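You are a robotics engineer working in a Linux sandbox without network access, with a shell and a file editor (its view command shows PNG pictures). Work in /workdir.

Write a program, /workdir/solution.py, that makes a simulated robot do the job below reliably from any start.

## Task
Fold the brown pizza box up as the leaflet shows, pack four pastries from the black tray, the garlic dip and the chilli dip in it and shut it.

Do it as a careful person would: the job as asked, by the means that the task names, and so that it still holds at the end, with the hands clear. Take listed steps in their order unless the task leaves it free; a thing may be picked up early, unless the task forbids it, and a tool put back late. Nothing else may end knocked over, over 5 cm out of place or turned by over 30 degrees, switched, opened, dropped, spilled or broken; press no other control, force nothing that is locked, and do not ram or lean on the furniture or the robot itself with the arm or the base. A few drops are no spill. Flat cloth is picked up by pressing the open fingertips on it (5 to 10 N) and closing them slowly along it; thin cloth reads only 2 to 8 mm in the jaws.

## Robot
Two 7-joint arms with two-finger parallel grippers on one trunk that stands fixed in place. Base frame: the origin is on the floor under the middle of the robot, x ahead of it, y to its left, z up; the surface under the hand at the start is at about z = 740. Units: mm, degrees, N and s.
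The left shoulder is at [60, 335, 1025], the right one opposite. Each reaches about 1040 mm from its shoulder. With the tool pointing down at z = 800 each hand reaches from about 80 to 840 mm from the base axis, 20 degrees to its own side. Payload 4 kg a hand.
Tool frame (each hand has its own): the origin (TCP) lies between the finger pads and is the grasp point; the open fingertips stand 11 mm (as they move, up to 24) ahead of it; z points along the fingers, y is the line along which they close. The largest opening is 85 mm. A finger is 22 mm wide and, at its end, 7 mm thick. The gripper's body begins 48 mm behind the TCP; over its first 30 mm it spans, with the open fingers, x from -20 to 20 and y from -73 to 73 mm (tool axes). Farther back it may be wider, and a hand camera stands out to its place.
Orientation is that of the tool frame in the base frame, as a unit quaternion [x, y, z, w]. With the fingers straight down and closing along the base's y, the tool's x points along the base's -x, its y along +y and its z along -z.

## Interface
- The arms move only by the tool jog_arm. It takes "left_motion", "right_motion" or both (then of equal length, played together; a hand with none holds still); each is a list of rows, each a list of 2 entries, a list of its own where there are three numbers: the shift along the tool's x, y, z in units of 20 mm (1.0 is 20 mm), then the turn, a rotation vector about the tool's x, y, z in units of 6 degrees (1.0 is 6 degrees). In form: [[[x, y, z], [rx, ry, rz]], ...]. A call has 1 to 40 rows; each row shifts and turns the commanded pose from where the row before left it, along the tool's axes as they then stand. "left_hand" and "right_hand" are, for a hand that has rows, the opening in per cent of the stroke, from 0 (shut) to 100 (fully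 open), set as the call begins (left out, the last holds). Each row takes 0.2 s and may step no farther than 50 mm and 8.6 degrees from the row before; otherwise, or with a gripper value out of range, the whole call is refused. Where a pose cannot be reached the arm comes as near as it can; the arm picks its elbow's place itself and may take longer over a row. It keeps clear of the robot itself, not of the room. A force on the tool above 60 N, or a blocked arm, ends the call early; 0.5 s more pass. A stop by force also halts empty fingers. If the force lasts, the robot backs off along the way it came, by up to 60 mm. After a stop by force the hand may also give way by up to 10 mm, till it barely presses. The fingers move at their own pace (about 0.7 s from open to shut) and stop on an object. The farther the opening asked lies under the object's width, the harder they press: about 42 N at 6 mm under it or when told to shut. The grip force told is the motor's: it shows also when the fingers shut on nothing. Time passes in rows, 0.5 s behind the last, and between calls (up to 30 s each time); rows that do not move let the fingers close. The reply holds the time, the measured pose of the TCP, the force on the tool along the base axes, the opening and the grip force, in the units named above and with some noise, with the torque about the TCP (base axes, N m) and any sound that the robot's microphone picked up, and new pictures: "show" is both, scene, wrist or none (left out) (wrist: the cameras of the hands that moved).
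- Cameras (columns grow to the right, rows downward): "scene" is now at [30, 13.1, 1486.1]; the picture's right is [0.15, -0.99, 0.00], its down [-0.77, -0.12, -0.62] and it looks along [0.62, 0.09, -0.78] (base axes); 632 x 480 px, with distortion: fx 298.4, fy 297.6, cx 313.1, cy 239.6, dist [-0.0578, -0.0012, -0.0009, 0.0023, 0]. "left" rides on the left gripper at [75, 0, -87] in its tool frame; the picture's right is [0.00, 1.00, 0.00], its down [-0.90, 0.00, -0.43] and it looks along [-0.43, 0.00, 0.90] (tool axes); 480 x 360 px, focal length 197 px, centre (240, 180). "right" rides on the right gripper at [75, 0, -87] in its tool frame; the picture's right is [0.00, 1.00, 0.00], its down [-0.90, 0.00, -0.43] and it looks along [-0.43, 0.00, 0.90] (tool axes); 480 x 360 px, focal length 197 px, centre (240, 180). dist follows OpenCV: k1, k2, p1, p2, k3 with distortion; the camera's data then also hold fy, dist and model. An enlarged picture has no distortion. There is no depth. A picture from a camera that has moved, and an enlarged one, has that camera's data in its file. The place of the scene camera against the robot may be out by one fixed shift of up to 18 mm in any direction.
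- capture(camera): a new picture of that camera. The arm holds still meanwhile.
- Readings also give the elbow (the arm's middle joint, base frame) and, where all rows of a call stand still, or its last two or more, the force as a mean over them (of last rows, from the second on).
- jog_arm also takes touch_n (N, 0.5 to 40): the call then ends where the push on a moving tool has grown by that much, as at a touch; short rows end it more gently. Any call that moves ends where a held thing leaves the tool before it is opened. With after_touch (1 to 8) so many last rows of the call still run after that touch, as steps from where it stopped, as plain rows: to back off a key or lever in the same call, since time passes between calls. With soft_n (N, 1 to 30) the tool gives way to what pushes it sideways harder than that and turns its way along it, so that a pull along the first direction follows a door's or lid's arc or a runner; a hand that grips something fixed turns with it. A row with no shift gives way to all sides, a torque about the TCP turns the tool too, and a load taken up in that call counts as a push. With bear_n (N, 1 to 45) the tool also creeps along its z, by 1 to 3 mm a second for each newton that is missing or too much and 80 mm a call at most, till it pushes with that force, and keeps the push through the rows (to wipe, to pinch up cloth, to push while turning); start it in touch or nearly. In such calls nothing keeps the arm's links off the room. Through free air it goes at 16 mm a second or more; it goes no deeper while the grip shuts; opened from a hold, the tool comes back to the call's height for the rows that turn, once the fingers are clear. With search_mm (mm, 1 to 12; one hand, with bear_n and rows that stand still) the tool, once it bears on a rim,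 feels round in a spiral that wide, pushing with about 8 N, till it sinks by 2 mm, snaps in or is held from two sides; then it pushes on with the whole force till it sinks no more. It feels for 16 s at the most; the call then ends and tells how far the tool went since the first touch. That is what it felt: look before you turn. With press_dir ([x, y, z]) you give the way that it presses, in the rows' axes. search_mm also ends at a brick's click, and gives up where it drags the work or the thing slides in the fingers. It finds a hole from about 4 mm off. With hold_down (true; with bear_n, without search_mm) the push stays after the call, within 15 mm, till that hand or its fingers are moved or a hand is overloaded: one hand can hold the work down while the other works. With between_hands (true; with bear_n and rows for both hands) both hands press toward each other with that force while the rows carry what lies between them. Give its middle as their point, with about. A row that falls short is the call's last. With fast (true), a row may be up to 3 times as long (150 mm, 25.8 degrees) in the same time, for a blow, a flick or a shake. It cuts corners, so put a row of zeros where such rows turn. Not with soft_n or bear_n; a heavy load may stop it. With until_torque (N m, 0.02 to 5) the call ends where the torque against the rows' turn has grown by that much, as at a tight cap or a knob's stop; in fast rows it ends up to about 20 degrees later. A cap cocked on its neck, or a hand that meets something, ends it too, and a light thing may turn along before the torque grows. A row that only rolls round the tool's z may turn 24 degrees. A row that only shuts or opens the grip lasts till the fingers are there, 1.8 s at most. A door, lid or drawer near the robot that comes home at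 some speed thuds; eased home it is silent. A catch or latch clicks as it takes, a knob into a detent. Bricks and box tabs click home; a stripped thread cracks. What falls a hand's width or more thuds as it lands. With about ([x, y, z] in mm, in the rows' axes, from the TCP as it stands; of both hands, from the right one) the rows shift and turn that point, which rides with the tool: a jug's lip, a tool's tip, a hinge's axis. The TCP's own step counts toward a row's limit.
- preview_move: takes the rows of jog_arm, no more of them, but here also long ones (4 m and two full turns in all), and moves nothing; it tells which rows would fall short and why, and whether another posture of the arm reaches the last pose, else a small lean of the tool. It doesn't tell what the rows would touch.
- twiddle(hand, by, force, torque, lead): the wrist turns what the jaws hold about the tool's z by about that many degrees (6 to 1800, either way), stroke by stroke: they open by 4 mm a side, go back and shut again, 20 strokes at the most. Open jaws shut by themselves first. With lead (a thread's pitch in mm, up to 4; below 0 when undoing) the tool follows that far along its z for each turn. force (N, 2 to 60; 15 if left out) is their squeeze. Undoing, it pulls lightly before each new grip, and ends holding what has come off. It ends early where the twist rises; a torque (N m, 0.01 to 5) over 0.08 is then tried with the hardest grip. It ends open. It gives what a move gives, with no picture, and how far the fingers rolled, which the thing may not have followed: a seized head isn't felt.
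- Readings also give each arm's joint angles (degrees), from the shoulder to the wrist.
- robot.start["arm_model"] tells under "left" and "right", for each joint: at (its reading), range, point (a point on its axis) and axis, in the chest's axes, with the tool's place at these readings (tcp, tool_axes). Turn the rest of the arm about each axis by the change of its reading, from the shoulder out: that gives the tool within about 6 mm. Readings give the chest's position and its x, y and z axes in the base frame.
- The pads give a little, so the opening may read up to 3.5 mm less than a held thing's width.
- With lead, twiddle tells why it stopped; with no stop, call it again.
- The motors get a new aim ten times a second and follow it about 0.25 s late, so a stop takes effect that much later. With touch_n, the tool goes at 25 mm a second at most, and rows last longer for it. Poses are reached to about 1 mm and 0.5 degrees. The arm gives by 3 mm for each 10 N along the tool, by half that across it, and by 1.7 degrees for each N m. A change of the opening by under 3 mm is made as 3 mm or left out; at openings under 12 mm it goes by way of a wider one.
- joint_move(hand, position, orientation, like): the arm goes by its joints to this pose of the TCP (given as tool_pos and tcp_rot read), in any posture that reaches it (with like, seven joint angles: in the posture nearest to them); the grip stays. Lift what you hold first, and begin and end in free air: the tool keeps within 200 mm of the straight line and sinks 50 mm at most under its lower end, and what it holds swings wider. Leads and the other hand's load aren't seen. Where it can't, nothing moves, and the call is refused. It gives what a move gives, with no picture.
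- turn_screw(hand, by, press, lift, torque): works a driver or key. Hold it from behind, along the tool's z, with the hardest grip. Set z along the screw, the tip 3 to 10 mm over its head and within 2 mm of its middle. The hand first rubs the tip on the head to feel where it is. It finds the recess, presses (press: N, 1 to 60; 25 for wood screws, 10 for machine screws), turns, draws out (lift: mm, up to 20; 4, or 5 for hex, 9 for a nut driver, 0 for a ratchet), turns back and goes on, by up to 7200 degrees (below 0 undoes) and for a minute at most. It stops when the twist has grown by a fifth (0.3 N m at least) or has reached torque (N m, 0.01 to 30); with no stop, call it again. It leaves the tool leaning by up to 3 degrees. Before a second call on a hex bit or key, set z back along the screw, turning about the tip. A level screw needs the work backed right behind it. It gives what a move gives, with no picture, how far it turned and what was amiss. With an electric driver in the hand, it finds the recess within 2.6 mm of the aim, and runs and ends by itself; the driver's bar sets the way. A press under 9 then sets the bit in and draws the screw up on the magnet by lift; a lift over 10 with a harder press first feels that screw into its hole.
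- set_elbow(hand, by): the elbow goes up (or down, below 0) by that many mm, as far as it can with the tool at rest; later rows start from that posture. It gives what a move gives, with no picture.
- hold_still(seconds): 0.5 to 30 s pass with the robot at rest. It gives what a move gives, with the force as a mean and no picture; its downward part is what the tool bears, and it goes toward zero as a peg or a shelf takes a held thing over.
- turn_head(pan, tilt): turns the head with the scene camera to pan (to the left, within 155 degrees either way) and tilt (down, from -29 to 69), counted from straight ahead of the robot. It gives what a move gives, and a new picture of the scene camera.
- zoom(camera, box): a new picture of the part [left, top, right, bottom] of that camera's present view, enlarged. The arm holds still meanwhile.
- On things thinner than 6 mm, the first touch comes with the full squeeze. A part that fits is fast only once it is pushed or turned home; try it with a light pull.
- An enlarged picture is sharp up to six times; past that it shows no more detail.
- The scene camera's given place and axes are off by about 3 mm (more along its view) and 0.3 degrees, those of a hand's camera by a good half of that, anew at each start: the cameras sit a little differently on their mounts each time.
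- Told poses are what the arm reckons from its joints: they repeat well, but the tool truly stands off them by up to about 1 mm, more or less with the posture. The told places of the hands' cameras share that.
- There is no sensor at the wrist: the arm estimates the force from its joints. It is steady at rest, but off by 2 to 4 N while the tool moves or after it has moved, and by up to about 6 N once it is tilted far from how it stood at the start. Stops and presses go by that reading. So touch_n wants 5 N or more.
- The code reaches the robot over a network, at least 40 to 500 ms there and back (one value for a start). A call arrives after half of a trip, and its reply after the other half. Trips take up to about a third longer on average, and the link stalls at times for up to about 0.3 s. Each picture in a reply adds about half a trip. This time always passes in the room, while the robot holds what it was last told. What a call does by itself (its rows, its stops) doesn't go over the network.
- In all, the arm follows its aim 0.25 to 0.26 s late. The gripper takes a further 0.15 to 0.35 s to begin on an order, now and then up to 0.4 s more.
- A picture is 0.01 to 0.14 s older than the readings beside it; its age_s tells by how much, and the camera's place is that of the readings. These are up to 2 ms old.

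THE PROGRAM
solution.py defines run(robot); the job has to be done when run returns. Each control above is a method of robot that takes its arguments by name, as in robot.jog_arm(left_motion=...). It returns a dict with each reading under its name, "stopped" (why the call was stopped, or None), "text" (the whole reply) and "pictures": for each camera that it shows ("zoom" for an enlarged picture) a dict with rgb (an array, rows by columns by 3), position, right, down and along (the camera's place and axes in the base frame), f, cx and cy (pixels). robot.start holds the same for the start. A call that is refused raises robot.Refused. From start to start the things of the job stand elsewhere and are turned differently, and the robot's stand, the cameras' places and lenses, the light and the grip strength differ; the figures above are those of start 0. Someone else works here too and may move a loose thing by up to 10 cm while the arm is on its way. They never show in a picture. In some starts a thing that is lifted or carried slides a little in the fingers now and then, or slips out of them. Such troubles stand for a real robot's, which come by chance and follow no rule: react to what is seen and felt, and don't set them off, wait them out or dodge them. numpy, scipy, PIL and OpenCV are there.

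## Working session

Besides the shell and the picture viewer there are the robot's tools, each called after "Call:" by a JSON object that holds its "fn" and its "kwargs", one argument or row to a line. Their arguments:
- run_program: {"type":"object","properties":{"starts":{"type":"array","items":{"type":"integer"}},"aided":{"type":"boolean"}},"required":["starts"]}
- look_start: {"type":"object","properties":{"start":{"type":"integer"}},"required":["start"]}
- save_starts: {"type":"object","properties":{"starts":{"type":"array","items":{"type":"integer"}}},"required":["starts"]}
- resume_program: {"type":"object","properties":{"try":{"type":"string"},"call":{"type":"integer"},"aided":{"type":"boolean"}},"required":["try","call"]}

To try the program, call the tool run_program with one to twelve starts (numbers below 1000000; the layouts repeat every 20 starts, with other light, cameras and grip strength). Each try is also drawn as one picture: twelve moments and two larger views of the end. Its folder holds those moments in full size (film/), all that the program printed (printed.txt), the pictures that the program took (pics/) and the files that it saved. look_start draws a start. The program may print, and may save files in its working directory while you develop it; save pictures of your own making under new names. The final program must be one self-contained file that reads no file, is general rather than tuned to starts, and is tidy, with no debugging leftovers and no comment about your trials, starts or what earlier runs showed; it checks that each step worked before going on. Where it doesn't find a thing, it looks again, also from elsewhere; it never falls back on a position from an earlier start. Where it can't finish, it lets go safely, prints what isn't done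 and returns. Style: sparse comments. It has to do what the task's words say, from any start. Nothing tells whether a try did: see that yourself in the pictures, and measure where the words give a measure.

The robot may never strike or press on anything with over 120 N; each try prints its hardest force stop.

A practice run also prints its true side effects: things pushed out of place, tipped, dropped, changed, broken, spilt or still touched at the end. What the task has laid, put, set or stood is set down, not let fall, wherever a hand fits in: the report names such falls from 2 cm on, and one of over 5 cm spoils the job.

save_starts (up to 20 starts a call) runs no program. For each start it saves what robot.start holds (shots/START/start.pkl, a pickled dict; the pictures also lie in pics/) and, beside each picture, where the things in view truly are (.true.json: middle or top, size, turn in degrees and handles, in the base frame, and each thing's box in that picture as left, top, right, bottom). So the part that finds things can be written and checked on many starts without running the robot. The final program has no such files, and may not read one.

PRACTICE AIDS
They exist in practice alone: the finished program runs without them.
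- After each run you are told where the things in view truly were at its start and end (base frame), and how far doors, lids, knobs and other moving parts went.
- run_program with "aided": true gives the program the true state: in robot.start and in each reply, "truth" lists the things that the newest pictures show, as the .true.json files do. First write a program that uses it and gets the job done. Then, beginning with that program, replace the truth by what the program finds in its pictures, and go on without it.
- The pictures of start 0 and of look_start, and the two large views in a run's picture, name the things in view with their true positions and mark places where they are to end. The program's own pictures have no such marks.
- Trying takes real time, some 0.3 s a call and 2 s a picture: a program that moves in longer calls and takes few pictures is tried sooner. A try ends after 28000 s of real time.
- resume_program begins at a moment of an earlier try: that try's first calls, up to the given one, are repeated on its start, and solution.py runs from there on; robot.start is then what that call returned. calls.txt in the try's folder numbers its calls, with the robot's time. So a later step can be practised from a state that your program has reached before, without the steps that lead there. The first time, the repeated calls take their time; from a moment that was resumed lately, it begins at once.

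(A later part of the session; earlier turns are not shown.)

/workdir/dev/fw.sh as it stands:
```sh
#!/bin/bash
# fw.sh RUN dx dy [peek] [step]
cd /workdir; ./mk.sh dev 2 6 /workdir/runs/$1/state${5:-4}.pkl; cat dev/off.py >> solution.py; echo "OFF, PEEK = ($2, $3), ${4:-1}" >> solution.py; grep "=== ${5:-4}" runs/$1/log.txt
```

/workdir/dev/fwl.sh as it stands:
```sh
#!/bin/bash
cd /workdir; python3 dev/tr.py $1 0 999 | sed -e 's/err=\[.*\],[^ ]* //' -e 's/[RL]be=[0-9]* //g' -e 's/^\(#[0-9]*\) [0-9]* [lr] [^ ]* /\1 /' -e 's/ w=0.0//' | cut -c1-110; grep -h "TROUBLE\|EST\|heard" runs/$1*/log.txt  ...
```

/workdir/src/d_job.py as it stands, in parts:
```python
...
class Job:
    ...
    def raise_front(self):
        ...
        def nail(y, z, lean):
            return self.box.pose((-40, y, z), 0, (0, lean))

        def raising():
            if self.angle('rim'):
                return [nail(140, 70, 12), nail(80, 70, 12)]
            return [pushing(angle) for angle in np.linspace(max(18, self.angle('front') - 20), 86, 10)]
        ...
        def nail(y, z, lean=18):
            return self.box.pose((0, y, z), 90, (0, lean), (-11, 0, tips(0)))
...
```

Call:
{"fn": "resume_program", "kwargs": {
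  "try": "080_start230",
  "call": 65,
  "aided": true
}}

```text
start 230: the program ran to its end; ended at 376 s after 102 calls; force stops 0; side effects: none; picture: runs/086_start230/film.png
truly, at the start (base frame, mm): brown pizza box middle [476.0, 64.0, 741.0], turned -176.0 degrees; pastry middle [526.0, 404.0, 755.0], turned -58.0 degrees; brown pizza box inside top [476.0, 62.0, 743.0], turned -176.0 degrees; pastry middle [584.0, 440.0, 755.0], turned -55.0 degrees; pastry middle [468.0, 369.0, 755.0], turned -61.0 degrees; pastry middle [410.0, 333.0, 755.0], turned -64.0 degrees; garlic dip middle [479.0, -394.0, 756.0], turned 71.0 degrees; chilli dip middle [564.0, -424.0, 756.0], turned 71.0 degrees; brown pizza box back wall middle [484.0, -43.0, 741.0], turned to -0.0 degrees (shut 90.0, open 0.0); brown pizza box lid middle [492.0, -145.0, 741.0], turned to 0.0 degrees (shut 90.0, open 0.0); brown pizza box right back ear middle [358.0, -53.0, 741.0], turned to 0.0 degrees (shut 90.0, open 0.0); brown pizza box right lid wing middle [376.0, -157.0, 741.0], turned to 0.0 degrees (shut 90.0, open 0.0); brown pizza box right side middle [349.0, 54.0, 741.0], turned to 0.0 degrees (shut 90.0, open 0.0); brown pizza box left back ear middle [611.0, -33.0, 741.0], turned to 0.0 degrees (shut 90.0, open 0.0); brown pizza box left lid wing middle [609.0, -139.0, 741.0], turned to 0.0 degrees (shut 90.0, open 0.0); brown pizza box inner wall middle [464.0, 228.0, 741.0], turned to -0.0 degrees (shut 90.0, open 0.0)
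truly, at the end (base frame, mm): brown pizza box middle [485.0, 46.0, 741.0], turned -177.0 degrees; pastry middle [526.0, 404.0, 755.0], turned -58.0 degrees; brown pizza box inside top [485.0, 44.0, 743.0], turned -177.0 degrees; pastry middle [584.0, 440.0, 755.0], turned -55.0 degrees; pastry middle [468.0, 369.0, 755.0], turned -61.0 degrees; pastry middle [410.0, 333.0, 755.0], turned -64.0 degrees; garlic dip middle [479.0, -394.0, 756.0], turned 71.0 degrees; chilli dip middle [564.0, -424.0, 756.0], turned 71.0 degrees; brown pizza box wall top middle [481.0, 124.0, 793.0], turned to 87.0 degrees (shut 90.0, open 0.0); brown pizza box left front ear middle [552.0, 128.0, 767.0], turned to 89.6 degrees (shut 90.0, open 0.0); brown pizza box inner wall middle [481.0, 120.0, 768.0], turned to 92.2 degrees (shut 90.0, open 0.0); brown pizza box front wall middle [481.0, 127.0, 767.0], turned to 89.4 degrees (shut 90.0, open 0.0); brown pizza box left side middle [586.0, 51.0, 767.0], turned to 90.8 degrees (shut 90.0, open 0.0); white tray middle [521.0, -409.0, 745.0], turned 71.0 degrees; brown pizza box right front ear middle [409.0, 121.0, 767.0], turned to 89.6 degrees (shut 90.0, open 0.0); brown pizza box lid flap middle [500.0, -261.0, 742.0], turned to 0.2 degrees (shut 90.0, open 0.0)
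truly, parts that move: brown pizza box back wall turns from 90 (shut) to 0 (open) degrees: -0 at the start, -0 to 15.4 on the way, 1.7 at the end; brown pizza box lid turns from 90 (shut) to 0 (open) degrees: 0 at the start, -0.8 to 0.1 on the way, -0.8 at the end; brown pizza box right back ear turns from 90 (shut) to 0 (open) degrees: 0 at the start, -63.6 to 149.7 on the way, 85.9 at the end; brown pizza box right lid wing turns from 90 (shut) to 0 (open) degrees: 0 at the start, 0 to 1.4 on the way, 1.4 at the end; brown pizza box right side turns from 90 (shut) to 0 (open) degrees: 0 at the start, 0 to 156.5 on the way, 90.7 at the end; brown pizza box left back ear turns from 90 (shut) to 0 (open) degrees: 0 at the start, -61.9 to 151.4 on the way, 86.4 at the end; brown pizza box left lid wing turns from 90 (shut) to 0 (open) degrees: 0 at the start, 0 to 0.1 on the way, 0.1 at the end; brown pizza box inner wall turns from 90 (shut) to 0 (open) degrees: -0 at the start, -0 to 109.6 on the way, 92.2 at the end
```

```bash
cd /workdir && dev/fwl.sh 086
```

```text
#111 lag=0,1,1 F=0,1,-0 | Rs=85 Rfe=88 fw=79 wt=7 iw=6
#113 lag=1,-1,4 F=-1,-2,9 | Rs=87 Rfe=95 fw=90 wt=77 iw=11
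#115 lag=-1,0,2 F=-1,-1,3 | Ls=87 Rfe=88 fw=73 wt=66 iw=6
#117 lag=-1,0,2 F=0,-1,4 | Ls=87 Rfe=88 fw=73 wt=81 iw=9
#119 lag=-1,-1,3 F=-1,0,6 | Rs=89 Rfe=88 fw=74 wt=93 iw=10
#121 lag=0,-1,11 F=-5,-1,21 | Rs=90 Rfe=89 fw=76 wt=75 iw=41
#123 lag=0,-4,3 F=-2,-9,4 | Rs=90 Rfe=90 fw=88 wt=81 iw=80
#125 lag=0,-7,5 F=1,-9,10 | Rs=90 Rfe=90 fw=89 wt=85 iw=80
#127 lag=-1,0,-1 F=-1,1,-0 | Rs=90 Ls=90 Rfe=88 wt=48 iw=42
#137 lag=0,0,-1 F=0,0,0 w=42.6 | Rs=90 Ls=90 fw=49 wt=48 iw=42
#139 lag=-1,1,-1 F=1,1,-0 w=42.9 | Rfe=89 Lfe=89 fw=76 wt=52 iw=45
#141 lag=-2,0,-1 F=0,-3,3 w=42.9 | Rfe=90 Lfe=90 fw=88 wt=78 iw=78
#144 lag=-1,1,-1 F=1,0,1 w=9.1 | Rs=91 Rfe=90 Lfe=90 fw=90 wt=70 iw=110
#146 lag=-1,1,-0 F=1,0,0 w=44.8 | Rs=91 Rfe=90 Lfe=90 fw=90 wt=72 iw=107
#148 lag=-1,1,0 F=-1,0,-1 w=44.8 | Ls=91 Rfe=90 Lfe=90 fw=90 wt=72 iw=107
   EST Rs=82 Ls=85 Rfe=86 Lfe=110 Rbe=82 Lbe=82 clicks 0 edge 299.0
   EST Rs=90 Ls=90 Rfe=90 Lfe=90 Rbe=82 Lbe=82 fw=90 wt=88 iw=92 clicks 0 edge 299.0
heard: click, click
   EST Rs=90 Ls=90 Rfe=90 Lfe=90 Rbe=82 Lbe=82 fw=90 wt=88 iw=92 clicks 2 edge 299.0
```

```bash
cd /workdir && sed -i 's/return \[nail(140, 70, 12), nail(80, 70, 12)\]/return [nail(140, 76, 12), nail(75, 76, 12)]/' src/d_job.py && grep -c "nail(140, 76" src/d_job.py && cp -r src src_v6 && ./mk.sh dev 4 99
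```

```text
1
```

Call:
{"fn": "run_program", "kwargs": {
  "starts": [240,241,242,243,244,245,246,247,248,249],
  "aided": true
}}

```text
start 240: the program ran to its end; ended at 832 s after 382 calls; force stops 0; side effects: none; picture: runs/087_start240/film.png
truly, at the start (base frame, mm): brown pizza box middle [574.0, 121.0, 741.0], turned 174.0 degrees; pastry middle [723.0, 478.0, 755.0], turned 80.0 degrees; brown pizza box inside top [573.0, 119.0, 743.0], turned 174.0 degrees; pastry middle [587.0, 491.0, 755.0], turned 86.0 degrees; pastry middle [655.0, 485.0, 755.0], turned 83.0 degrees; pastry middle [519.0, 498.0, 755.0], turned 89.0 degrees; garlic dip middle [555.0, -332.0, 756.0], turned 104.0 degrees; chilli dip middle [642.0, -311.0, 756.0], turned 104.0 degrees; brown pizza box inner wall middle [590.0, 285.0, 741.0], turned to -0.0 degrees (shut 90.0, open 0.0); brown pizza box right front ear middle [458.0, 241.0, 741.0], turned to -0.0 degrees (shut 90.0, open 0.0); brown pizza box wall top middle [587.0, 256.0, 741.0], turned to -0.0 degrees (shut 90.0, open 0.0); black tray middle [621.0, 488.0, 745.0], turned 85.0 degrees; brown pizza box front wall middle [584.0, 228.0, 741.0], turned to -0.0 degrees (shut 90.0, open 0.0); brown pizza box right lid wing middle [436.0, -79.0, 741.0], turned to 0.0 degrees (shut 90.0, open 0.0); brown pizza box right back ear middle [437.0, 27.0, 741.0], turned to 0.0 degrees (shut 90.0, open 0.0); brown pizza box right side middle [447.0, 134.0, 741.0], turned to 0.0 degrees (shut 90.0, open 0.0)
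truly, at the end (base frame, mm): brown pizza box middle [503.0, 113.0, 741.0], turned -179.0 degrees; pastry middle [448.0, 81.0, 754.0], turned 1.0 degrees; brown pizza box inside top [503.0, 111.0, 743.0], turned -179.0 degrees; pastry middle [451.0, 136.0, 754.0], turned 91.0 degrees; pastry middle [502.0, 142.0, 754.0], turned 91.0 degrees; pastry middle [552.0, 140.0, 754.0], turned 91.0 degrees; brown pizza box wall top middle [501.0, 191.0, 793.0], turned to 86.4 degrees (shut 90.0, open 0.0); white tray middle [599.0, -321.0, 745.0], turned 104.0 degrees; brown pizza box front wall middle [501.0, 195.0, 767.0], turned to 89.4 degrees (shut 90.0, open 0.0); brown pizza box inner wall middle [501.0, 188.0, 768.0], turned to 92.8 degrees (shut 90.0, open 0.0); brown pizza box lid flap middle [501.0, 184.0, 765.0], turned to 88.1 degrees (shut 90.0, open 0.0); brown pizza box lid middle [503.0, 108.0, 789.0], turned to 92.2 degrees (shut 90.0, open 0.0); black tray middle [621.0, 488.0, 745.0], turned 85.0 degrees; brown pizza box left lid wing middle [597.0, 112.0, 770.0], turned to 97.7 degrees (shut 90.0, open 0.0); brown pizza box right lid wing middle [407.0, 109.0, 770.0], turned to 95.1 degrees (shut 90.0, open 0.0); brown pizza box left side middle [604.0, 114.0, 767.0], turned to 89.5 degrees (shut 90.0, open 0.0)
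truly, parts that move: brown pizza box inner wall turns from 90 (shut) to 0 (open) degrees: -0 at the start, -0 to 109.2 on the way, 92.8 at the end; brown pizza box right front ear turns from 90 (shut) to 0 (open) degrees: -0 at the start, -64 to 141.8 on the way, 89.6 at the end; brown pizza box wall top turns from 90 (shut) to 0 (open) degrees: -0 at the start, -0 to 97.6 on the way, 86.4 at the end; brown pizza box front wall turns from 90 (shut) to 0 (open) degrees: -0 at the start, -1.9 to 90.7 on the way, 89.4 at the end; brown pizza box right lid wing turns from 90 (shut) to 0 (open) degrees: 0 at the start, -0.5 to 160.2 on the way, 95.1 at the end; brown pizza box right back ear turns from 90 (shut) to 0 (open) degrees: 0 at the start, -62.8 to 148.2 on the way, 89.8 at the end; brown pizza box right side turns from 90 (shut) to 0 (open) degrees: 0 at the start, 0 to 156.4 on the way, 89.9 at the end; brown pizza box lid turns from 90 (shut) to 0 (open) degrees: 0 at the start, -1.1 to 92.2 on the way, 92.2 at the end
DONE 832.1

start 241: the program ran to its end; ended at 818 s after 389 calls; force stops 0; side effects: none; picture: runs/087_start241/film.png
truly, at the start (base frame, mm): brown pizza box middle [455.0, -43.0, 741.0], turned -179.0 degrees; pastry middle [435.0, 349.0, 755.0], turned -111.0 degrees; brown pizza box inside top [455.0, -45.0, 743.0], turned -179.0 degrees; pastry middle [631.0, 294.0, 755.0], turned -102.0 degrees; pastry middle [566.0, 312.0, 755.0], turned -105.0 degrees; pastry middle [500.0, 330.0, 755.0], turned -108.0 degrees; garlic dip middle [498.0, -478.0, 756.0], turned 131.0 degrees; chilli dip middle [566.0, -419.0, 756.0], turned 131.0 degrees; black tray middle [533.0, 321.0, 745.0], turned -106.0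 degrees; brown pizza box lid middle [458.0, -253.0, 741.0], turned to 0.0 degrees (shut 90.0, open 0.0); brown pizza box back wall middle [457.0, -151.0, 741.0], turned to -0.0 degrees (shut 90.0, open 0.0); brown pizza box left lid wing middle [574.0, -254.0, 741.0], turned to 0.0 degrees (shut 90.0, open 0.0); brown pizza box left back ear middle [584.0, -149.0, 741.0], turned to 0.0 degrees (shut 90.0, open 0.0); brown pizza box lid flap middle [459.0, -350.0, 741.0], turned to 0.0 degrees (shut 90.0, open 0.0); brown pizza box right lid wing middle [341.0, -257.0, 741.0], turned to 0.0 degrees (shut 90.0, open 0.0); brown pizza box inner wall middle [454.0, 121.0, 741.0], turned to -0.0 degrees (shut 90.0, open 0.0)
truly, at the end (base frame, mm): brown pizza box middle [454.0, -36.0, 741.0], turned -179.0 degrees; pastry middle [397.0, -67.0, 754.0], turned -179.0 degrees; brown pizza box inside top [454.0, -37.0, 743.0], turned -179.0 degrees; pastry middle [400.0, -10.0, 754.0], turned -90.0 degrees; pastry middle [450.0, -8.0, 754.0], turned -88.0 degrees; pastry middle [503.0, -7.0, 754.0], turned -88.0 degrees; white tray middle [532.0, -449.0, 745.0], turned 131.0 degrees; brown pizza box wall top middle [452.0, 43.0, 793.0], turned to 86.7 degrees (shut 90.0, open 0.0); brown pizza box front wall middle [452.0, 46.0, 767.0], turned to 89.4 degrees (shut 90.0, open 0.0); brown pizza box inner wall middle [452.0, 39.0, 768.0], turned to 92.5 degrees (shut 90.0, open 0.0); brown pizza box lid flap middle [452.0, 35.0, 768.0], turned to 86.3 degrees (shut 90.0, open 0.0); black tray middle [533.0, 321.0, 745.0], turned -106.0 degrees; brown pizza box lid middle [454.0, -43.0, 791.0], turned to 93.4 degrees (shut 90.0, open 0.0); brown pizza box left lid wing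 middle [549.0, -37.0, 771.0], turned to 96.4 degrees (shut 90.0, open 0.0); brown pizza box right lid wing middle [359.0, -42.0, 771.0], turned to 95.4 degrees (shut 90.0, open 0.0); brown pizza box left side middle [556.0, -33.0, 767.0], turned to 89.8 degrees (shut 90.0, open 0.0)
truly, parts that move: brown pizza box lid turns from 90 (shut) to 0 (open) degrees: 0 at the start, -0.7 to 93.4 on the way, 93.4 at the end; brown pizza box back wall turns from 90 (shut) to 0 (open) degrees: -0 at the start, -0.3 to 90.7 on the way, 87.6 at the end; brown pizza box left lid wing turns from 90 (shut) to 0 (open) degrees: 0 at the start, 0 to 162.5 on the way, 96.4 at the end; brown pizza box left back ear turns from 90 (shut) to 0 (open) degrees: 0 at the start, -60.9 to 147.6 on the way, 89.5 at the end; brown pizza box lid flap turns from 90 (shut) to 0 (open) degrees: 0 at the start, 0 to 118.1 on the way, 86.3 at the end; brown pizza box right lid wing turns from 90 (shut) to 0 (open) degrees: 0 at the start, 0 to 161.2 on the way, 95.4 at the end; brown pizza box inner wall turns from 90 (shut) to 0 (open) degrees: -0 at the start, -0 to 108.8 on the way, 92.5 at the end; brown pizza box right back ear turns from 90 (shut) to 0 (open) degrees: 0 at the start, -57.6 to 146.8 on the way, 89.4 at the end
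TROUBLE #298 the pastry has not come up ['pack:1606', 'lift:1474']
DONE 818.2

start 242: the program ran to its end; ended at 875 s after 373 calls; force stops 0; side effects: none; picture: runs/087_start242/film.png
truly, at the start (base frame, mm): brown pizza box middle [448.0, -27.0, 741.0], turned -180.0 degrees; pastry middle [636.0, 313.0, 755.0], turned -76.0 degrees; brown pizza box inside top [448.0, -28.0, 743.0], turned -180.0 degrees; pastry middle [569.0, 300.0, 755.0], turned -79.0 degrees; pastry middle [502.0, 288.0, 755.0], turned -82.0 degrees; pastry middle [435.0, 276.0, 755.0], turned -85.0 degrees; garlic dip middle [561.0, -423.0, 756.0], turned 97.0 degrees; chilli dip middle [650.0, -411.0, 756.0], turned 97.0 degrees; black tray middle [535.0, 294.0, 745.0], turned -80.0 degrees; brown pizza box inner wall middle [448.0, 138.0, 741.0], turned to -0.0 degrees (shut 90.0, open 0.0); brown pizza box wall top middle [448.0, 109.0, 741.0], turned to -0.0 degrees (shut 90.0, open 0.0); brown pizza box back wall middle [449.0, -134.0, 741.0], turned to -0.0 degrees (shut 90.0, open 0.0); brown pizza box front wall middle [448.0, 81.0, 741.0], turned to -0.0 degrees (shut 90.0, open 0.0); brown pizza box lid middle [449.0, -236.0, 741.0], turned to 0.0 degrees (shut 90.0, open 0.0); brown pizza box left front ear middle [575.0, 81.0, 741.0], turned to -0.0 degrees (shut 90.0, open 0.0); brown pizza box right back ear middle [322.0, -134.0, 741.0], turned to 0.0 degrees (shut 90.0, open 0.0)
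truly, at the end (base frame, mm): brown pizza box middle [494.0, -26.0, 741.0], turned -179.0 degrees; pastry middle [444.0, -56.0, 754.0], turned 0.0 degrees; brown pizza box inside top [494.0, -27.0, 743.0], turned -179.0 degrees; pastry middle [442.0, 3.0, 754.0], turned -90.0 degrees; pastry middle [491.0, 3.0, 754.0], turned -90.0 degrees; pastry middle [546.0, 6.0, 754.0], turned -89.0 degrees; brown pizza box wall top middle [493.0, 53.0, 793.0], turned to 82.2 degrees (shut 90.0, open 0.0); white tray middle [606.0, -417.0, 745.0], turned 97.0 degrees; brown pizza box front wall middle [493.0, 56.0, 767.0], turned to 89.5 degrees (shut 90.0, open 0.0); brown pizza box inner wall middle [493.0, 49.0, 768.0], turned to 96.9 degrees (shut 90.0, open 0.0); black tray middle [535.0, 294.0, 745.0], turned -80.0 degrees; brown pizza box lid flap middle [493.0, 44.0, 765.0], turned to 85.1 degrees (shut 90.0, open 0.0); brown pizza box lid middle [494.0, -33.0, 789.0], turned to 94.6 degrees (shut 90.0, open 0.0); brown pizza box right side middle [393.0, -28.0, 767.0], turned to 89.8 degrees (shut 90.0, open 0.0); brown pizza box right lid wing middle [400.0, -32.0, 770.0], turned to 97.6 degrees (shut 90.0, open 0.0); brown pizza box left side middle [596.0, -24.0, 767.0], turned to 90.0 degrees (shut 90.0, open 0.0)
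truly, parts that move: brown pizza box inner wall turns from 90 (shut) to 0 (open) degrees: -0 at the start, -0 to 109.7 on the way, 96.9 at the end; brown pizza box wall top turns from 90 (shut) to 0 (open) degrees: -0 at the start, -0 to 92.6 on the way, 82.2 at the end; brown pizza box back wall turns from 90 (shut) to 0 (open) degrees: -0 at the start, -0 to 90.8 on the way, 87.7 at the end; brown pizza box front wall turns from 90 (shut) to 0 (open) degrees: -0 at the start, -1.9 to 90.5 on the way, 89.5 at the end; brown pizza box lid turns from 90 (shut) to 0 (open) degrees: 0 at the start, -1.3 to 94.6 on the way, 94.6 at the end; brown pizza box left front ear turns from 90 (shut) to 0 (open) degrees: -0 at the start, -67.9 to 146.5 on the way, 89.6 at the end; brown pizza box right back ear turns from 90 (shut) to 0 (open) degrees: 0 at the start, -57.4 to 147.5 on the way, 89.5 at the end; brown pizza box right lid wing turns from 90 (shut) to 0 (open) degrees: 0 at the start, 0 to 164.7 on the way, 97.6 at the end
DONE 874.8

start 243: the program ran to its end; ended at 810 s after 380 calls; force stops 0; side effects: none; picture: runs/087_start243/film.png
truly, at the start (base frame, mm): brown pizza box middle [456.0, 93.0, 741.0], turned 152.0 degrees; pastry middle [604.0, 424.0, 755.0], turned 80.0 degrees; brown pizza box inside top [455.0, 91.0, 743.0], turned 152.0 degrees; pastry middle [536.0, 430.0, 755.0], turned 83.0 degrees; pastry middle [469.0, 437.0, 755.0], turned 86.0 degrees; pastry middle [401.0, 443.0, 755.0], turned 89.0 degrees; garlic dip middle [578.0, -416.0, 756.0], turned 177.0 degrees; chilli dip middle [582.0, -326.0, 756.0], turned 177.0 degrees; brown pizza box left back ear middle [518.0, -61.0, 741.0], turned to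 0.0 degrees (shut 90.0, open 0.0); brown pizza box left lid wing middle [459.0, -149.0, 741.0], turned to 0.0 degrees (shut 90.0, open 0.0); brown pizza box left side middle [568.0, 33.0, 741.0], turned to 0.0 degrees (shut 90.0, open 0.0); black tray middle [503.0, 433.0, 745.0], turned 85.0 degrees; brown pizza box back wall middle [405.0, -2.0, 741.0], turned to -0.0 degrees (shut 90.0, open 0.0); brown pizza box lid middle [357.0, -92.0, 741.0], turned to -0.0 degrees (shut 90.0, open 0.0); brown pizza box lid flap middle [312.0, -178.0, 741.0], turned to 0.0 degrees (shut 90.0, open 0.0); brown pizza box left front ear middle [618.0, 128.0, 741.0], turned to -0.0 degrees (shut 90.0, open 0.0)
truly, at the end (base frame, mm): brown pizza box middle [487.0, 108.0, 741.0], turned -177.0 degrees; pastry middle [433.0, 74.0, 754.0], turned 4.0 degrees; brown pizza box inside top [487.0, 106.0, 743.0], turned -177.0 degrees; pastry middle [432.0, 134.0, 754.0], turned 94.0 degrees; pastry middle [484.0, 138.0, 754.0], turned 94.0 degrees; pastry middle [535.0, 139.0, 754.0], turned 94.0 degrees; brown pizza box wall top middle [483.0, 186.0, 793.0], turned to 83.1 degrees (shut 90.0, open 0.0); brown pizza box front wall middle [483.0, 190.0, 767.0], turned to 89.5 degrees (shut 90.0, open 0.0); white tray middle [580.0, -371.0, 745.0], turned 177.0 degrees; brown pizza box inner wall middle [483.0, 182.0, 768.0], turned to 96.0 degrees (shut 90.0, open 0.0); brown pizza box lid flap middle [483.0, 178.0, 771.0], turned to 87.1 degrees (shut 90.0, open 0.0); black tray middle [503.0, 433.0, 745.0], turned 85.0 degrees; brown pizza box lid middle [488.0, 101.0, 792.0], turned to 92.6 degrees (shut 90.0, open 0.0); brown pizza box left lid wing middle [582.0, 109.0, 773.0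], turned to 97.4 degrees (shut 90.0, open 0.0); brown pizza box right lid wing middle [392.0, 99.0, 773.0], turned to 95.2 degrees (shut 90.0, open 0.0); brown pizza box right side middle [386.0, 102.0, 767.0], turned to 90.0 degrees (shut 90.0, open 0.0)
truly, parts that move: brown pizza box left back ear turns from 90 (shut) to 0 (open) degrees: 0 at the start, -65.8 to 148.6 on the way, 89.5 at the end; brown pizza box left lid wing turns from 90 (shut) to 0 (open) degrees: 0 at the start, -0.2 to 164 on the way, 97.4 at the end; brown pizza box left side turns from 90 (shut) to 0 (open) degrees: 0 at the start, 0 to 156.9 on the way, 89.9 at the end; brown pizza box back wall turns from 90 (shut) to 0 (open) degrees: -0 at the start, -0.3 to 90.7 on the way, 87.5 at the end; brown pizza box lid turns from 90 (shut) to 0 (open) degrees: -0 at the start, -1.3 to 92.6 on the way, 92.6 at the end; brown pizza box lid flap turns from 90 (shut) to 0 (open) degrees: 0 at the start, 0 to 121.6 on the way, 87.1 at the end; brown pizza box left front ear turns from 90 (shut) to 0 (open) degrees: -0 at the start, -65.8 to 144.5 on the way, 89.6 at the end; brown pizza box right front ear turns from 90 (shut) to 0 (open) degrees: -0 at the start, -61.6 to 144.5 on the way, 89.6 at the end
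DONE 810.1

start 244: the program ran to its end; ended at 850 s after 396 calls; force stops 0; side effects: none; picture: runs/087_start244/film.png
truly, at the start (base frame, mm): brown pizza box middle [380.0, 108.0, 741.0], turned 177.0 degrees; pastry middle [428.0, 487.0, 755.0], turned 165.0 degrees; brown pizza box inside top [380.0, 106.0, 743.0], turned 177.0 degrees; pastry middle [443.0, 554.0, 755.0], turned 162.0 degrees; pastry middle [413.0, 421.0, 755.0], turned 168.0 degrees; pastry middle [398.0, 355.0, 755.0], turned 171.0 degrees; garlic dip middle [468.0, -324.0, 756.0], turned -17.0 degrees; chilli dip middle [442.0, -410.0, 756.0], turned -17.0 degrees; black tray middle [421.0, 454.0, 745.0], turned 167.0 degrees; brown pizza box lid middle [370.0, -102.0, 741.0], turned to 0.0 degrees (shut 90.0, open 0.0); brown pizza box back wall middle [375.0, 0.0, 741.0], turned to -0.0 degrees (shut 90.0, open 0.0); brown pizza box left lid wing middle [486.0, -110.0, 741.0], turned to 0.0 degrees (shut 90.0, open 0.0); brown pizza box right lid wing middle [253.0, -99.0, 741.0], turned to 0.0 degrees (shut 90.0, open 0.0); brown pizza box left back ear middle [502.0, -5.0, 741.0], turned to 0.0 degrees (shut 90.0, open 0.0); brown pizza box right back ear middle [248.0, 7.0, 741.0], turned to 0.0 degrees (shut 90.0, open 0.0); brown pizza box lid flap middle [366.0, -199.0, 741.0], turned to 0.0 degrees (shut 90.0, open 0.0)
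truly, at the end (base frame, mm): brown pizza box middle [473.0, 144.0, 741.0], turned -180.0 degrees; pastry middle [421.0, 114.0, 754.0], turned 180.0 degrees; brown pizza box inside top [473.0, 143.0, 743.0], turned -180.0 degrees; pastry middle [423.0, 172.0, 754.0], turned -90.0 degrees; pastry middle [474.0, 173.0, 754.0], turned -91.0 degrees; pastry middle [526.0, 172.0, 754.0], turned -90.0 degrees; garlic dip middle [524.0, 101.0, 755.0], turned 116.0 degrees; brown pizza box wall top middle [473.0, 223.0, 793.0], turned to 81.9 degrees (shut 90.0, open 0.0); brown pizza box front wall middle [473.0, 226.0, 767.0], turned to 89.5 degrees (shut 90.0, open 0.0); white tray middle [455.0, -367.0, 745.0], turned -17.0 degrees; brown pizza box inner wall middle [473.0, 219.0, 768.0], turned to 97.2 degrees (shut 90.0, open 0.0); black tray middle [421.0, 454.0, 745.0], turned 167.0 degrees; brown pizza box lid flap middle [473.0, 215.0, 769.0], turned to 86.6 degrees (shut 90.0, open 0.0); brown pizza box lid middle [473.0, 137.0, 791.0], turned to 93.1 degrees (shut 90.0, open 0.0); brown pizza box left lid wing middle [568.0, 140.0, 772.0], turned to 97.0 degrees (shut 90.0, open 0.0); brown pizza box left side middle [575.0, 145.0, 767.0], turned to 90.1 degrees (shut 90.0, open 0.0)
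truly, parts that move: brown pizza box lid turns from 90 (shut) to 0 (open) degrees: 0 at the start, -0.7 to 93.1 on the way, 93.1 at the end; brown pizza box back wall turns from 90 (shut) to 0 (open) degrees: -0 at the start, -0 to 90.8 on the way, 87.6 at the end; brown pizza box left lid wing turns from 90 (shut) to 0 (open) degrees: 0 at the start, 0 to 163.6 on the way, 97 at the end; brown pizza box right lid wing turns from 90 (shut) to 0 (open) degrees: 0 at the start, -0.3 to 162.1 on the way, 96.1 at the end; brown pizza box left back ear turns from 90 (shut) to 0 (open) degrees: 0 at the start, -64.6 to 149.6 on the way, 89.5 at the end; brown pizza box right back ear turns from 90 (shut) to 0 (open) degrees: 0 at the start, -64.2 to 148.2 on the way, 89.5 at the end; brown pizza box lid flap turns from 90 (shut) to 0 (open) degrees: 0 at the start, 0 to 119.5 on the way, 86.6 at the end; brown pizza box inner wall turns from 90 (shut) to 0 (open) degrees: -0 at the start, -0 to 109.9 on the way, 97.2 at the end
TROUBLE #342 stopped in row 2 (right hand): the force on the tool changed by as much as was asked; the commanded pose now lies on the row's line, as far along as t ['pack:1612', 'set_down:1477', 'move:692']
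DONE 850.2

start 245: the program ran to its end; ended at 919 s after 372 calls; force stops 0; side effects: none; picture: runs/087_start245/film.png
truly, at the start (base frame, mm): brown pizza box middle [531.0, 106.0, 741.0], turned 179.0 degrees; pastry middle [529.0, 489.0, 755.0], turned -123.0 degrees; brown pizza box inside top [531.0, 105.0, 743.0], turned 179.0 degrees; pastry middle [590.0, 458.0, 755.0], turned -120.0 degrees; pastry middle [710.0, 395.0, 755.0], turned -114.0 degrees; pastry middle [650.0, 426.0, 755.0], turned -117.0 degrees; garlic dip middle [652.0, -370.0, 756.0], turned -105.0 degrees; chilli dip middle [565.0, -347.0, 756.0], turned -105.0 degrees; brown pizza box lid middle [527.0, -103.0, 741.0], turned to 0.0 degrees (shut 90.0, open 0.0); black tray middle [620.0, 442.0, 745.0], turned -118.0 degrees; brown pizza box back wall middle [529.0, -1.0, 741.0], turned to -0.0 degrees (shut 90.0, open 0.0); brown pizza box left lid wing middle [644.0, -108.0, 741.0], turned to 0.0 degrees (shut 90.0, open 0.0); brown pizza box lid flap middle [526.0, -200.0, 741.0], turned to 0.0 degrees (shut 90.0, open 0.0); brown pizza box right lid wing middle [411.0, -104.0, 741.0], turned to 0.0 degrees (shut 90.0, open 0.0); brown pizza box left back ear middle [656.0, -3.0, 741.0], turned to 0.0 degrees (shut 90.0, open 0.0); brown pizza box right back ear middle [402.0, 2.0, 741.0], turned to 0.0 degrees (shut 90.0, open 0.0)
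truly, at the end (base frame, mm): brown pizza box middle [507.0, 105.0, 741.0], turned -179.0 degrees; pastry middle [452.0, 73.0, 754.0], turned -180.0 degrees; brown pizza box inside top [507.0, 103.0, 743.0], turned -179.0 degrees; pastry middle [454.0, 131.0, 754.0], turned -90.0 degrees; pastry middle [506.0, 131.0, 754.0], turned -90.0 degrees; pastry middle [557.0, 133.0, 754.0], turned -90.0 degrees; brown pizza box wall top middle [506.0, 183.0, 793.0], turned to 87.1 degrees (shut 90.0, open 0.0); brown pizza box front wall middle [506.0, 187.0, 767.0], turned to 89.4 degrees (shut 90.0, open 0.0); brown pizza box inner wall middle [506.0, 180.0, 768.0], turned to 92.0 degrees (shut 90.0, open 0.0); brown pizza box lid flap middle [506.0, 175.0, 771.0], turned to 87.3 degrees (shut 90.0, open 0.0); white tray middle [609.0, -358.0, 745.0], turned -105.0 degrees; black tray middle [620.0, 442.0, 745.0], turned -118.0 degrees; brown pizza box lid middle [507.0, 98.0, 793.0], turned to 92.4 degrees (shut 90.0, open 0.0); brown pizza box right lid wing middle [412.0, 99.0, 773.0], turned to 96.0 degrees (shut 90.0, open 0.0); brown pizza box left lid wing middle [602.0, 103.0, 773.0], turned to 97.5 degrees (shut 90.0, open 0.0); brown pizza box right side middle [406.0, 103.0, 767.0], turned to 89.5 degrees (shut 90.0, open 0.0)
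truly, parts that move: brown pizza box lid turns from 90 (shut) to 0 (open) degrees: 0 at the start, -0.8 to 92.4 on the way, 92.4 at the end; brown pizza box back wall turns from 90 (shut) to 0 (open) degrees: -0 at the start, -0 to 90.9 on the way, 87.5 at the end; brown pizza box left lid wing turns from 90 (shut) to 0 (open) degrees: 0 at the start, -0.2 to 163.9 on the way, 97.5 at the end; brown pizza box lid flap turns from 90 (shut) to 0 (open) degrees: 0 at the start, 0 to 120.7 on the way, 87.3 at the end; brown pizza box right lid wing turns from 90 (shut) to 0 (open) degrees: 0 at the start, 0 to 161.6 on the way, 96 at the end; brown pizza box left back ear turns from 90 (shut) to 0 (open) degrees: 0 at the start, -68 to 148.5 on the way, 89.5 at the end; brown pizza box right back ear turns from 90 (shut) to 0 (open) degrees: 0 at the start, -63.4 to 146.2 on the way, 89.4 at the end; brown pizza box left side turns from 90 (shut) to 0 (open) degrees: 0 at the start, 0 to 157.6 on the way, 89.8 at the end
DONE 918.6

start 246: the program ran to its end; ended at 1031 s after 451 calls; force stops 0; side effects: none; picture: runs/087_start246/film.png
truly, at the start (base frame, mm): brown pizza box middle [531.0, 15.0, 741.0], turned -168.0 degrees; pastry middle [595.0, 334.0, 755.0], turned 61.0 degrees; brown pizza box inside top [531.0, 13.0, 743.0], turned -168.0 degrees; pastry middle [534.0, 365.0, 755.0], turned 64.0 degrees; pastry middle [474.0, 396.0, 755.0], turned 67.0 degrees; pastry middle [655.0, 303.0, 755.0], turned 58.0 degrees; garlic dip middle [607.0, -493.0, 756.0], turned -136.0 degrees; chilli dip middle [544.0, -428.0, 756.0], turned -136.0 degrees; brown pizza box right lid wing middle [459.0, -217.0, 741.0], turned to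 0.0 degrees (shut 90.0, open 0.0); brown pizza box lid middle [573.0, -190.0, 741.0], turned to 0.0 degrees (shut 90.0, open 0.0); brown pizza box right back ear middle [428.0, -115.0, 741.0], turned to 0.0 degrees (shut 90.0, open 0.0); brown pizza box lid flap middle [592.0, -286.0, 741.0], turned to 0.0 degrees (shut 90.0, open 0.0); brown pizza box back wall middle [552.0, -90.0, 741.0], turned to -0.0 degrees (shut 90.0, open 0.0); brown pizza box left lid wing middle [688.0, -170.0, 741.0], turned to 0.0 degrees (shut 90.0, open 0.0); brown pizza box right side middle [406.0, -10.0, 741.0], turned to 0.0 degrees (shut 90.0, open 0.0); brown pizza box left back ear middle [677.0, -64.0, 741.0], turned to 0.0 degrees (shut 90.0, open 0.0)
truly, at the end (base frame, mm): brown pizza box middle [508.0, 8.0, 741.0], turned -179.0 degrees; pastry middle [452.0, -26.0, 754.0], turned -1.0 degrees; brown pizza box inside top [508.0, 6.0, 743.0], turned -179.0 degrees; pastry middle [452.0, 37.0, 754.0], turned 89.0 degrees; pastry middle [502.0, 37.0, 754.0], turned 90.0 degrees; pastry middle [555.0, 37.0, 754.0], turned 90.0 degrees; brown pizza box wall top middle [507.0, 87.0, 793.0], turned to 84.9 degrees (shut 90.0, open 0.0); white tray middle [575.0, -461.0, 745.0], turned -136.0 degrees; brown pizza box front wall middle [507.0, 90.0, 767.0], turned to 89.5 degrees (shut 90.0, open 0.0); brown pizza box inner wall middle [507.0, 83.0, 768.0], turned to 94.3 degrees (shut 90.0, open 0.0); brown pizza box lid flap middle [507.0, 79.0, 765.0], turned to 87.9 degrees (shut 90.0, open 0.0); black tray middle [564.0, 350.0, 745.0], turned 63.0 degrees; brown pizza box lid middle [508.0, 3.0, 789.0], turned to 92.3 degrees (shut 90.0, open 0.0); brown pizza box right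 lid wing middle [413.0, 5.0, 770.0], turned to 95.6 degrees (shut 90.0, open 0.0); brown pizza box right side middle [406.0, 7.0, 767.0], turned to 89.5 degrees (shut 90.0, open 0.0); brown pizza box left lid wing middle [602.0, 7.0, 770.0], turned to 97.0 degrees (shut 90.0, open 0.0)
truly, parts that move: brown pizza box right lid wing turns from 90 (shut) to 0 (open) degrees: 0 at the start, -0.5 to 161.4 on the way, 95.6 at the end; brown pizza box lid turns from 90 (shut) to 0 (open) degrees: 0 at the start, -1.3 to 92.3 on the way, 92.3 at the end; brown pizza box right back ear turns from 90 (shut) to 0 (open) degrees: 0 at the start, -53.7 to 144.9 on the way, 89.7 at the end; brown pizza box lid flap turns from 90 (shut) to 0 (open) degrees: 0 at the start, -1.3 to 117.1 on the way, 87.9 at the end; brown pizza box back wall turns from 90 (shut) to 0 (open) degrees: -0 at the start, -0 to 90.6 on the way, 90.2 at the end; brown pizza box left lid wing turns from 90 (shut) to 0 (open) degrees: 0 at the start, 0 to 162.8 on the way, 97 at the end; brown pizza box right side turns from 90 (shut) to 0 (open) degrees: 0 at the start, 0 to 153.2 on the way, 89.5 at the end; brown pizza box left back ear turns from 90 (shut) to 0 (open) degrees: 0 at the start, -68.4 to 146.1 on the way, 89.7 at the end
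TROUBLE #244 the box was not found ['lid_panel:1366', 'locate:1724', 'locate:871']
TROUBLE #289 the box was not found ['lid_panel:1366', 'locate:1724', 'locate:871']
DONE 1030.7

start 247: the program ran to its end; ended at 819 s after 367 calls; force stops 0; side effects: none; picture: runs/087_start247/film.png
truly, at the start (base frame, mm): brown pizza box middle [550.0, 150.0, 741.0], turned -171.0 degrees; pastry middle [637.0, 494.0, 755.0], turned -68.0 degrees; brown pizza box inside top [550.0, 148.0, 743.0], turned -171.0 degrees; pastry middle [507.0, 453.0, 755.0], turned -74.0 degrees; pastry middle [443.0, 433.0, 755.0], turned -77.0 degrees; pastry middle [572.0, 473.0, 755.0], turned -71.0 degrees; garlic dip middle [603.0, -270.0, 756.0], turned 2.0 degrees; chilli dip middle [607.0, -360.0, 756.0], turned 2.0 degrees; black tray middle [540.0, 463.0, 745.0], turned -72.0 degrees; brown pizza box inner wall middle [525.0, 313.0, 741.0], turned to -0.0 degrees (shut 90.0, open 0.0); brown pizza box right back ear middle [441.0, 25.0, 741.0], turned to 0.0 degrees (shut 90.0, open 0.0); brown pizza box wall top middle [529.0, 285.0, 741.0], turned to -0.0 degrees (shut 90.0, open 0.0); brown pizza box right lid wing middle [467.0, -78.0, 741.0], turned to 0.0 degrees (shut 90.0, open 0.0); brown pizza box front wall middle [534.0, 256.0, 741.0], turned to -0.0 degrees (shut 90.0, open 0.0); brown pizza box right front ear middle [408.0, 237.0, 741.0], turned to -0.0 degrees (shut 90.0, open 0.0); brown pizza box right side middle [424.0, 131.0, 741.0], turned to 0.0 degrees (shut 90.0, open 0.0)
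truly, at the end (base frame, mm): brown pizza box middle [503.0, 147.0, 741.0], turned -179.0 degrees; pastry middle [449.0, 115.0, 754.0], turned 1.0 degrees; brown pizza box inside top [503.0, 145.0, 743.0], turned -179.0 degrees; pastry middle [450.0, 172.0, 754.0], turned -89.0 degrees; pastry middle [499.0, 175.0, 754.0], turned -88.0 degrees; pastry middle [552.0, 175.0, 754.0], turned -89.0 degrees; brown pizza box wall top middle [501.0, 226.0, 793.0], turned to 83.9 degrees (shut 90.0, open 0.0); brown pizza box front wall middle [501.0, 229.0, 767.0], turned to 89.5 degrees (shut 90.0, open 0.0); brown pizza box inner wall middle [501.0, 222.0, 768.0], turned to 95.3 degrees (shut 90.0, open 0.0); white tray middle [605.0, -315.0, 745.0], turned 2.0 degrees; brown pizza box lid flap middle [501.0, 217.0, 772.0], turned to 87.3 degrees (shut 90.0, open 0.0); black tray middle [540.0, 463.0, 745.0], turned -72.0 degrees; brown pizza box lid middle [503.0, 140.0, 793.0], turned to 92.3 degrees (shut 90.0, open 0.0); brown pizza box right lid wing middle [408.0, 141.0, 773.0], turned to 95.9 degrees (shut 90.0, open 0.0); brown pizza box left lid wing middle [598.0, 146.0, 773.0], turned to 96.9 degrees (shut 90.0, open 0.0); brown pizza box right side middle [402.0, 145.0, 767.0], turned to 90.1 degrees (shut 90.0, open 0.0)
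truly, parts that move: brown pizza box inner wall turns from 90 (shut) to 0 (open) degrees: -0 at the start, -0 to 109.8 on the way, 95.3 at the end; brown pizza box right back ear turns from 90 (shut) to 0 (open) degrees: 0 at the start, -63.4 to 146.9 on the way, 89.5 at the end; brown pizza box wall top turns from 90 (shut) to 0 (open) degrees: -0 at the start, -0 to 93.5 on the way, 83.9 at the end; brown pizza box right lid wing turns from 90 (shut) to 0 (open) degrees: 0 at the start, 0 to 161.3 on the way, 95.9 at the end; brown pizza box front wall turns from 90 (shut) to 0 (open) degrees: -0 at the start, -1.9 to 90.5 on the way, 89.5 at the end; brown pizza box right front ear turns from 90 (shut) to 0 (open) degrees: -0 at the start, -64.1 to 149 on the way, 89.6 at the end; brown pizza box right side turns from 90 (shut) to 0 (open) degrees: 0 at the start, 0 to 156.4 on the way, 90.1 at the end; brown pizza box back wall turns from 90 (shut) to 0 (open) degrees: -0 at the start, -0 to 90.6 on the way, 87.5 at the end
DONE 818.9

start 248: the program ran to its end; ended at 950 s after 450 calls; force stops 0; side effects: none; picture: runs/087_start248/film.png
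truly, at the start (base frame, mm): brown pizza box middle [461.0, 86.0, 741.0], turned -178.0 degrees; pastry middle [567.0, 383.0, 755.0], turned -85.0 degrees; brown pizza box inside top [461.0, 84.0, 743.0], turned -178.0 degrees; pastry middle [635.0, 388.0, 755.0], turned -82.0 degrees; pastry middle [432.0, 373.0, 755.0], turned -91.0 degrees; pastry middle [499.0, 378.0, 755.0], turned -88.0 degrees; garlic dip middle [662.0, -344.0, 756.0], turned -107.0 degrees; chilli dip middle [576.0, -318.0, 756.0], turned -107.0 degrees; black tray middle [533.0, 380.0, 745.0], turned -86.0 degrees; brown pizza box left lid wing middle [584.0, -124.0, 741.0], turned to 0.0 degrees (shut 90.0, open 0.0); brown pizza box lid middle [467.0, -123.0, 741.0], turned to 0.0 degrees (shut 90.0, open 0.0); brown pizza box left back ear middle [591.0, -18.0, 741.0], turned to 0.0 degrees (shut 90.0, open 0.0); brown pizza box back wall middle [464.0, -21.0, 741.0], turned to -0.0 degrees (shut 90.0, open 0.0); brown pizza box inner wall middle [457.0, 250.0, 741.0], turned to -0.0 degrees (shut 90.0, open 0.0); brown pizza box wall top middle [458.0, 222.0, 741.0], turned to -0.0 degrees (shut 90.0, open 0.0); brown pizza box lid flap middle [470.0, -221.0, 741.0], turned to 0.0 degrees (shut 90.0, open 0.0)
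truly, at the end (base frame, mm): brown pizza box middle [484.0, 69.0, 741.0], turned 180.0 degrees; pastry middle [428.0, 38.0, 754.0], turned 179.0 degrees; brown pizza box inside top [484.0, 67.0, 743.0], turned 180.0 degrees; pastry middle [432.0, 96.0, 754.0], turned -91.0 degrees; pastry middle [481.0, 97.0, 754.0], turned -91.0 degrees; pastry middle [535.0, 96.0, 754.0], turned -90.0 degrees; brown pizza box wall top middle [484.0, 148.0, 793.0], turned to 84.7 degrees (shut 90.0, open 0.0); brown pizza box front wall middle [484.0, 151.0, 767.0], turned to 89.5 degrees (shut 90.0, open 0.0); black tray middle [533.0, 380.0, 745.0], turned -86.0 degrees; brown pizza box inner wall middle [484.0, 144.0, 768.0], turned to 94.5 degrees (shut 90.0, open 0.0); brown pizza box lid flap middle [484.0, 139.0, 765.0], turned to 85.1 degrees (shut 90.0, open 0.0); white tray middle [619.0, -332.0, 745.0], turned -106.0 degrees; brown pizza box lid middle [484.0, 62.0, 789.0], turned to 94.7 degrees (shut 90.0, open 0.0); brown pizza box left lid wing middle [579.0, 64.0, 770.0], turned to 96.0 degrees (shut 90.0, open 0.0); brown pizza box left side middle [585.0, 69.0, 767.0], turned to 89.7 degrees (shut 90.0, open 0.0); brown pizza box right side middle [382.0, 69.0, 767.0], turned to 90.0 degrees (shut 90.0, open 0.0)
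truly, parts that move: brown pizza box left lid wing turns from 90 (shut) to 0 (open) degrees: 0 at the start, 0 to 162.4 on the way, 96 at the end; brown pizza box lid turns from 90 (shut) to 0 (open) degrees: 0 at the start, -3 to 94.7 on the way, 94.7 at the end; brown pizza box left back ear turns from 90 (shut) to 0 (open) degrees: 0 at the start, -64.4 to 148.4 on the way, 89.5 at the end; brown pizza box back wall turns from 90 (shut) to 0 (open) degrees: -0 at the start, -0 to 90.6 on the way, 87.7 at the end; brown pizza box inner wall turns from 90 (shut) to 0 (open) degrees: -0 at the start, -0 to 109.5 on the way, 94.5 at the end; brown pizza box wall top turns from 90 (shut) to 0 (open) degrees: -0 at the start, -0 to 96.1 on the way, 84.7 at the end; brown pizza box lid flap turns from 90 (shut) to 0 (open) degrees: 0 at the start, 0 to 117 on the way, 85.1 at the end; brown pizza box left side turns from 90 (shut) to 0 (open) degrees: 0 at the start, 0 to 156.5 on the way, 89.7 at the end
TROUBLE #374 the lid stands at 68 degrees ['shut:1668', 'demand:906']
TROUBLE #398 the lid stands at 69 degrees ['shut:1668', 'demand:906']
TROUBLE #422 the lid stands at 68 degrees ['shut:1668', 'demand:906']
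TROUBLE #446 the lid stands at 68 degrees ['shut:1668', 'demand:906']
FAILED shut the lid the lid stands at 68 degrees

start 249: the program ran to its end; ended at 821 s after 374 calls; force stops 0; side effects: none; picture: runs/087_start249/film.png
truly, at the start (base frame, mm): brown pizza box middle [380.0, 114.0, 741.0], turned -178.0 degrees; pastry middle [503.0, 427.0, 755.0], turned -88.0 degrees; brown pizza box inside top [380.0, 112.0, 743.0], turned -178.0 degrees; pastry middle [299.0, 433.0, 755.0], turned -97.0 degrees; pastry middle [367.0, 431.0, 755.0], turned -94.0 degrees; pastry middle [435.0, 429.0, 755.0], turned -91.0 degrees; garlic dip middle [491.0, -279.0, 756.0], turned -47.0 degrees; chilli dip middle [426.0, -341.0, 756.0], turned -47.0 degrees; brown pizza box back wall middle [384.0, 6.0, 741.0], turned to -0.0 degrees (shut 90.0, open 0.0); brown pizza box lid middle [388.0, -95.0, 741.0], turned to 0.0 degrees (shut 90.0, open 0.0); brown pizza box right back ear middle [257.0, 2.0, 741.0], turned to 0.0 degrees (shut 90.0, open 0.0); brown pizza box left back ear middle [511.0, 12.0, 741.0], turned to 0.0 degrees (shut 90.0, open 0.0); brown pizza box right side middle [253.0, 109.0, 741.0], turned to 0.0 degrees (shut 90.0, open 0.0); brown pizza box left side middle [507.0, 118.0, 741.0], turned to 0.0 degrees (shut 90.0, open 0.0); brown pizza box right lid wing middle [271.0, -103.0, 741.0], turned to 0.0 degrees (shut 90.0, open 0.0); brown pizza box left lid wing middle [504.0, -94.0, 741.0], turned to 0.0 degrees (shut 90.0, open 0.0)
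truly, at the end (base frame, mm): brown pizza box middle [412.0, 136.0, 741.0], turned -179.0 degrees; pastry middle [356.0, 104.0, 754.0], turned -179.0 degrees; brown pizza box inside top [412.0, 134.0, 743.0], turned -179.0 degrees; pastry middle [359.0, 162.0, 754.0], turned -90.0 degrees; pastry middle [410.0, 165.0, 754.0], turned -88.0 degrees; pastry middle [462.0, 164.0, 754.0], turned -89.0 degrees; white tray middle [459.0, -315.0, 745.0], turned -48.0 degrees; black tray middle [401.0, 430.0, 745.0], turned -92.0 degrees; brown pizza box wall top middle [411.0, 215.0, 793.0], turned to 86.7 degrees (shut 90.0, open 0.0); brown pizza box front wall middle [411.0, 218.0, 767.0], turned to 89.4 degrees (shut 90.0, open 0.0); brown pizza box inner wall middle [411.0, 211.0, 768.0], turned to 92.5 degrees (shut 90.0, open 0.0); brown pizza box lid flap middle [411.0, 206.0, 765.0], turned to 85.0 degrees (shut 90.0, open 0.0); brown pizza box lid middle [412.0, 129.0, 789.0], turned to 94.8 degrees (shut 90.0, open 0.0); brown pizza box right side middle [311.0, 135.0, 767.0], turned to 89.9 degrees (shut 90.0, open 0.0); brown pizza box left side middle [514.0, 137.0, 767.0], turned to 89.7 degrees (shut 90.0, open 0.0); brown pizza box left lid wing middle [507.0, 133.0, 770.0], turned to 96.6 degrees (shut 90.0, open 0.0)
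truly, parts that move: brown pizza box back wall turns from 90 (shut) to 0 (open) degrees: -0 at the start, -0.7 to 90.6 on the way, 87.7 at the end; brown pizza box lid turns from 90 (shut) to 0 (open) degrees: 0 at the start, -4.7 to 94.8 on the way, 94.8 at the end; brown pizza box right back ear turns from 90 (shut) to 0 (open) degrees: 0 at the start, -63.4 to 149.5 on the way, 89.5 at the end; brown pizza box left back ear turns from 90 (shut) to 0 (open) degrees: 0 at the start, -62.6 to 146.8 on the way, 89.5 at the end; brown pizza box right side turns from 90 (shut) to 0 (open) degrees: 0 at the start, -4.8 to 156.4 on the way, 89.9 at the end; brown pizza box left side turns from 90 (shut) to 0 (open) degrees: 0 at the start, 0 to 155.9 on the way, 89.7 at the end; brown pizza box right lid wing turns from 90 (shut) to 0 (open) degrees: 0 at the start, -0.1 to 158.2 on the way, 93.7 at the end; brown pizza box left lid wing turns from 90 (shut) to 0 (open) degrees: 0 at the start, 0 to 163.2 on the way, 96.6 at the end
DONE 820.9
```

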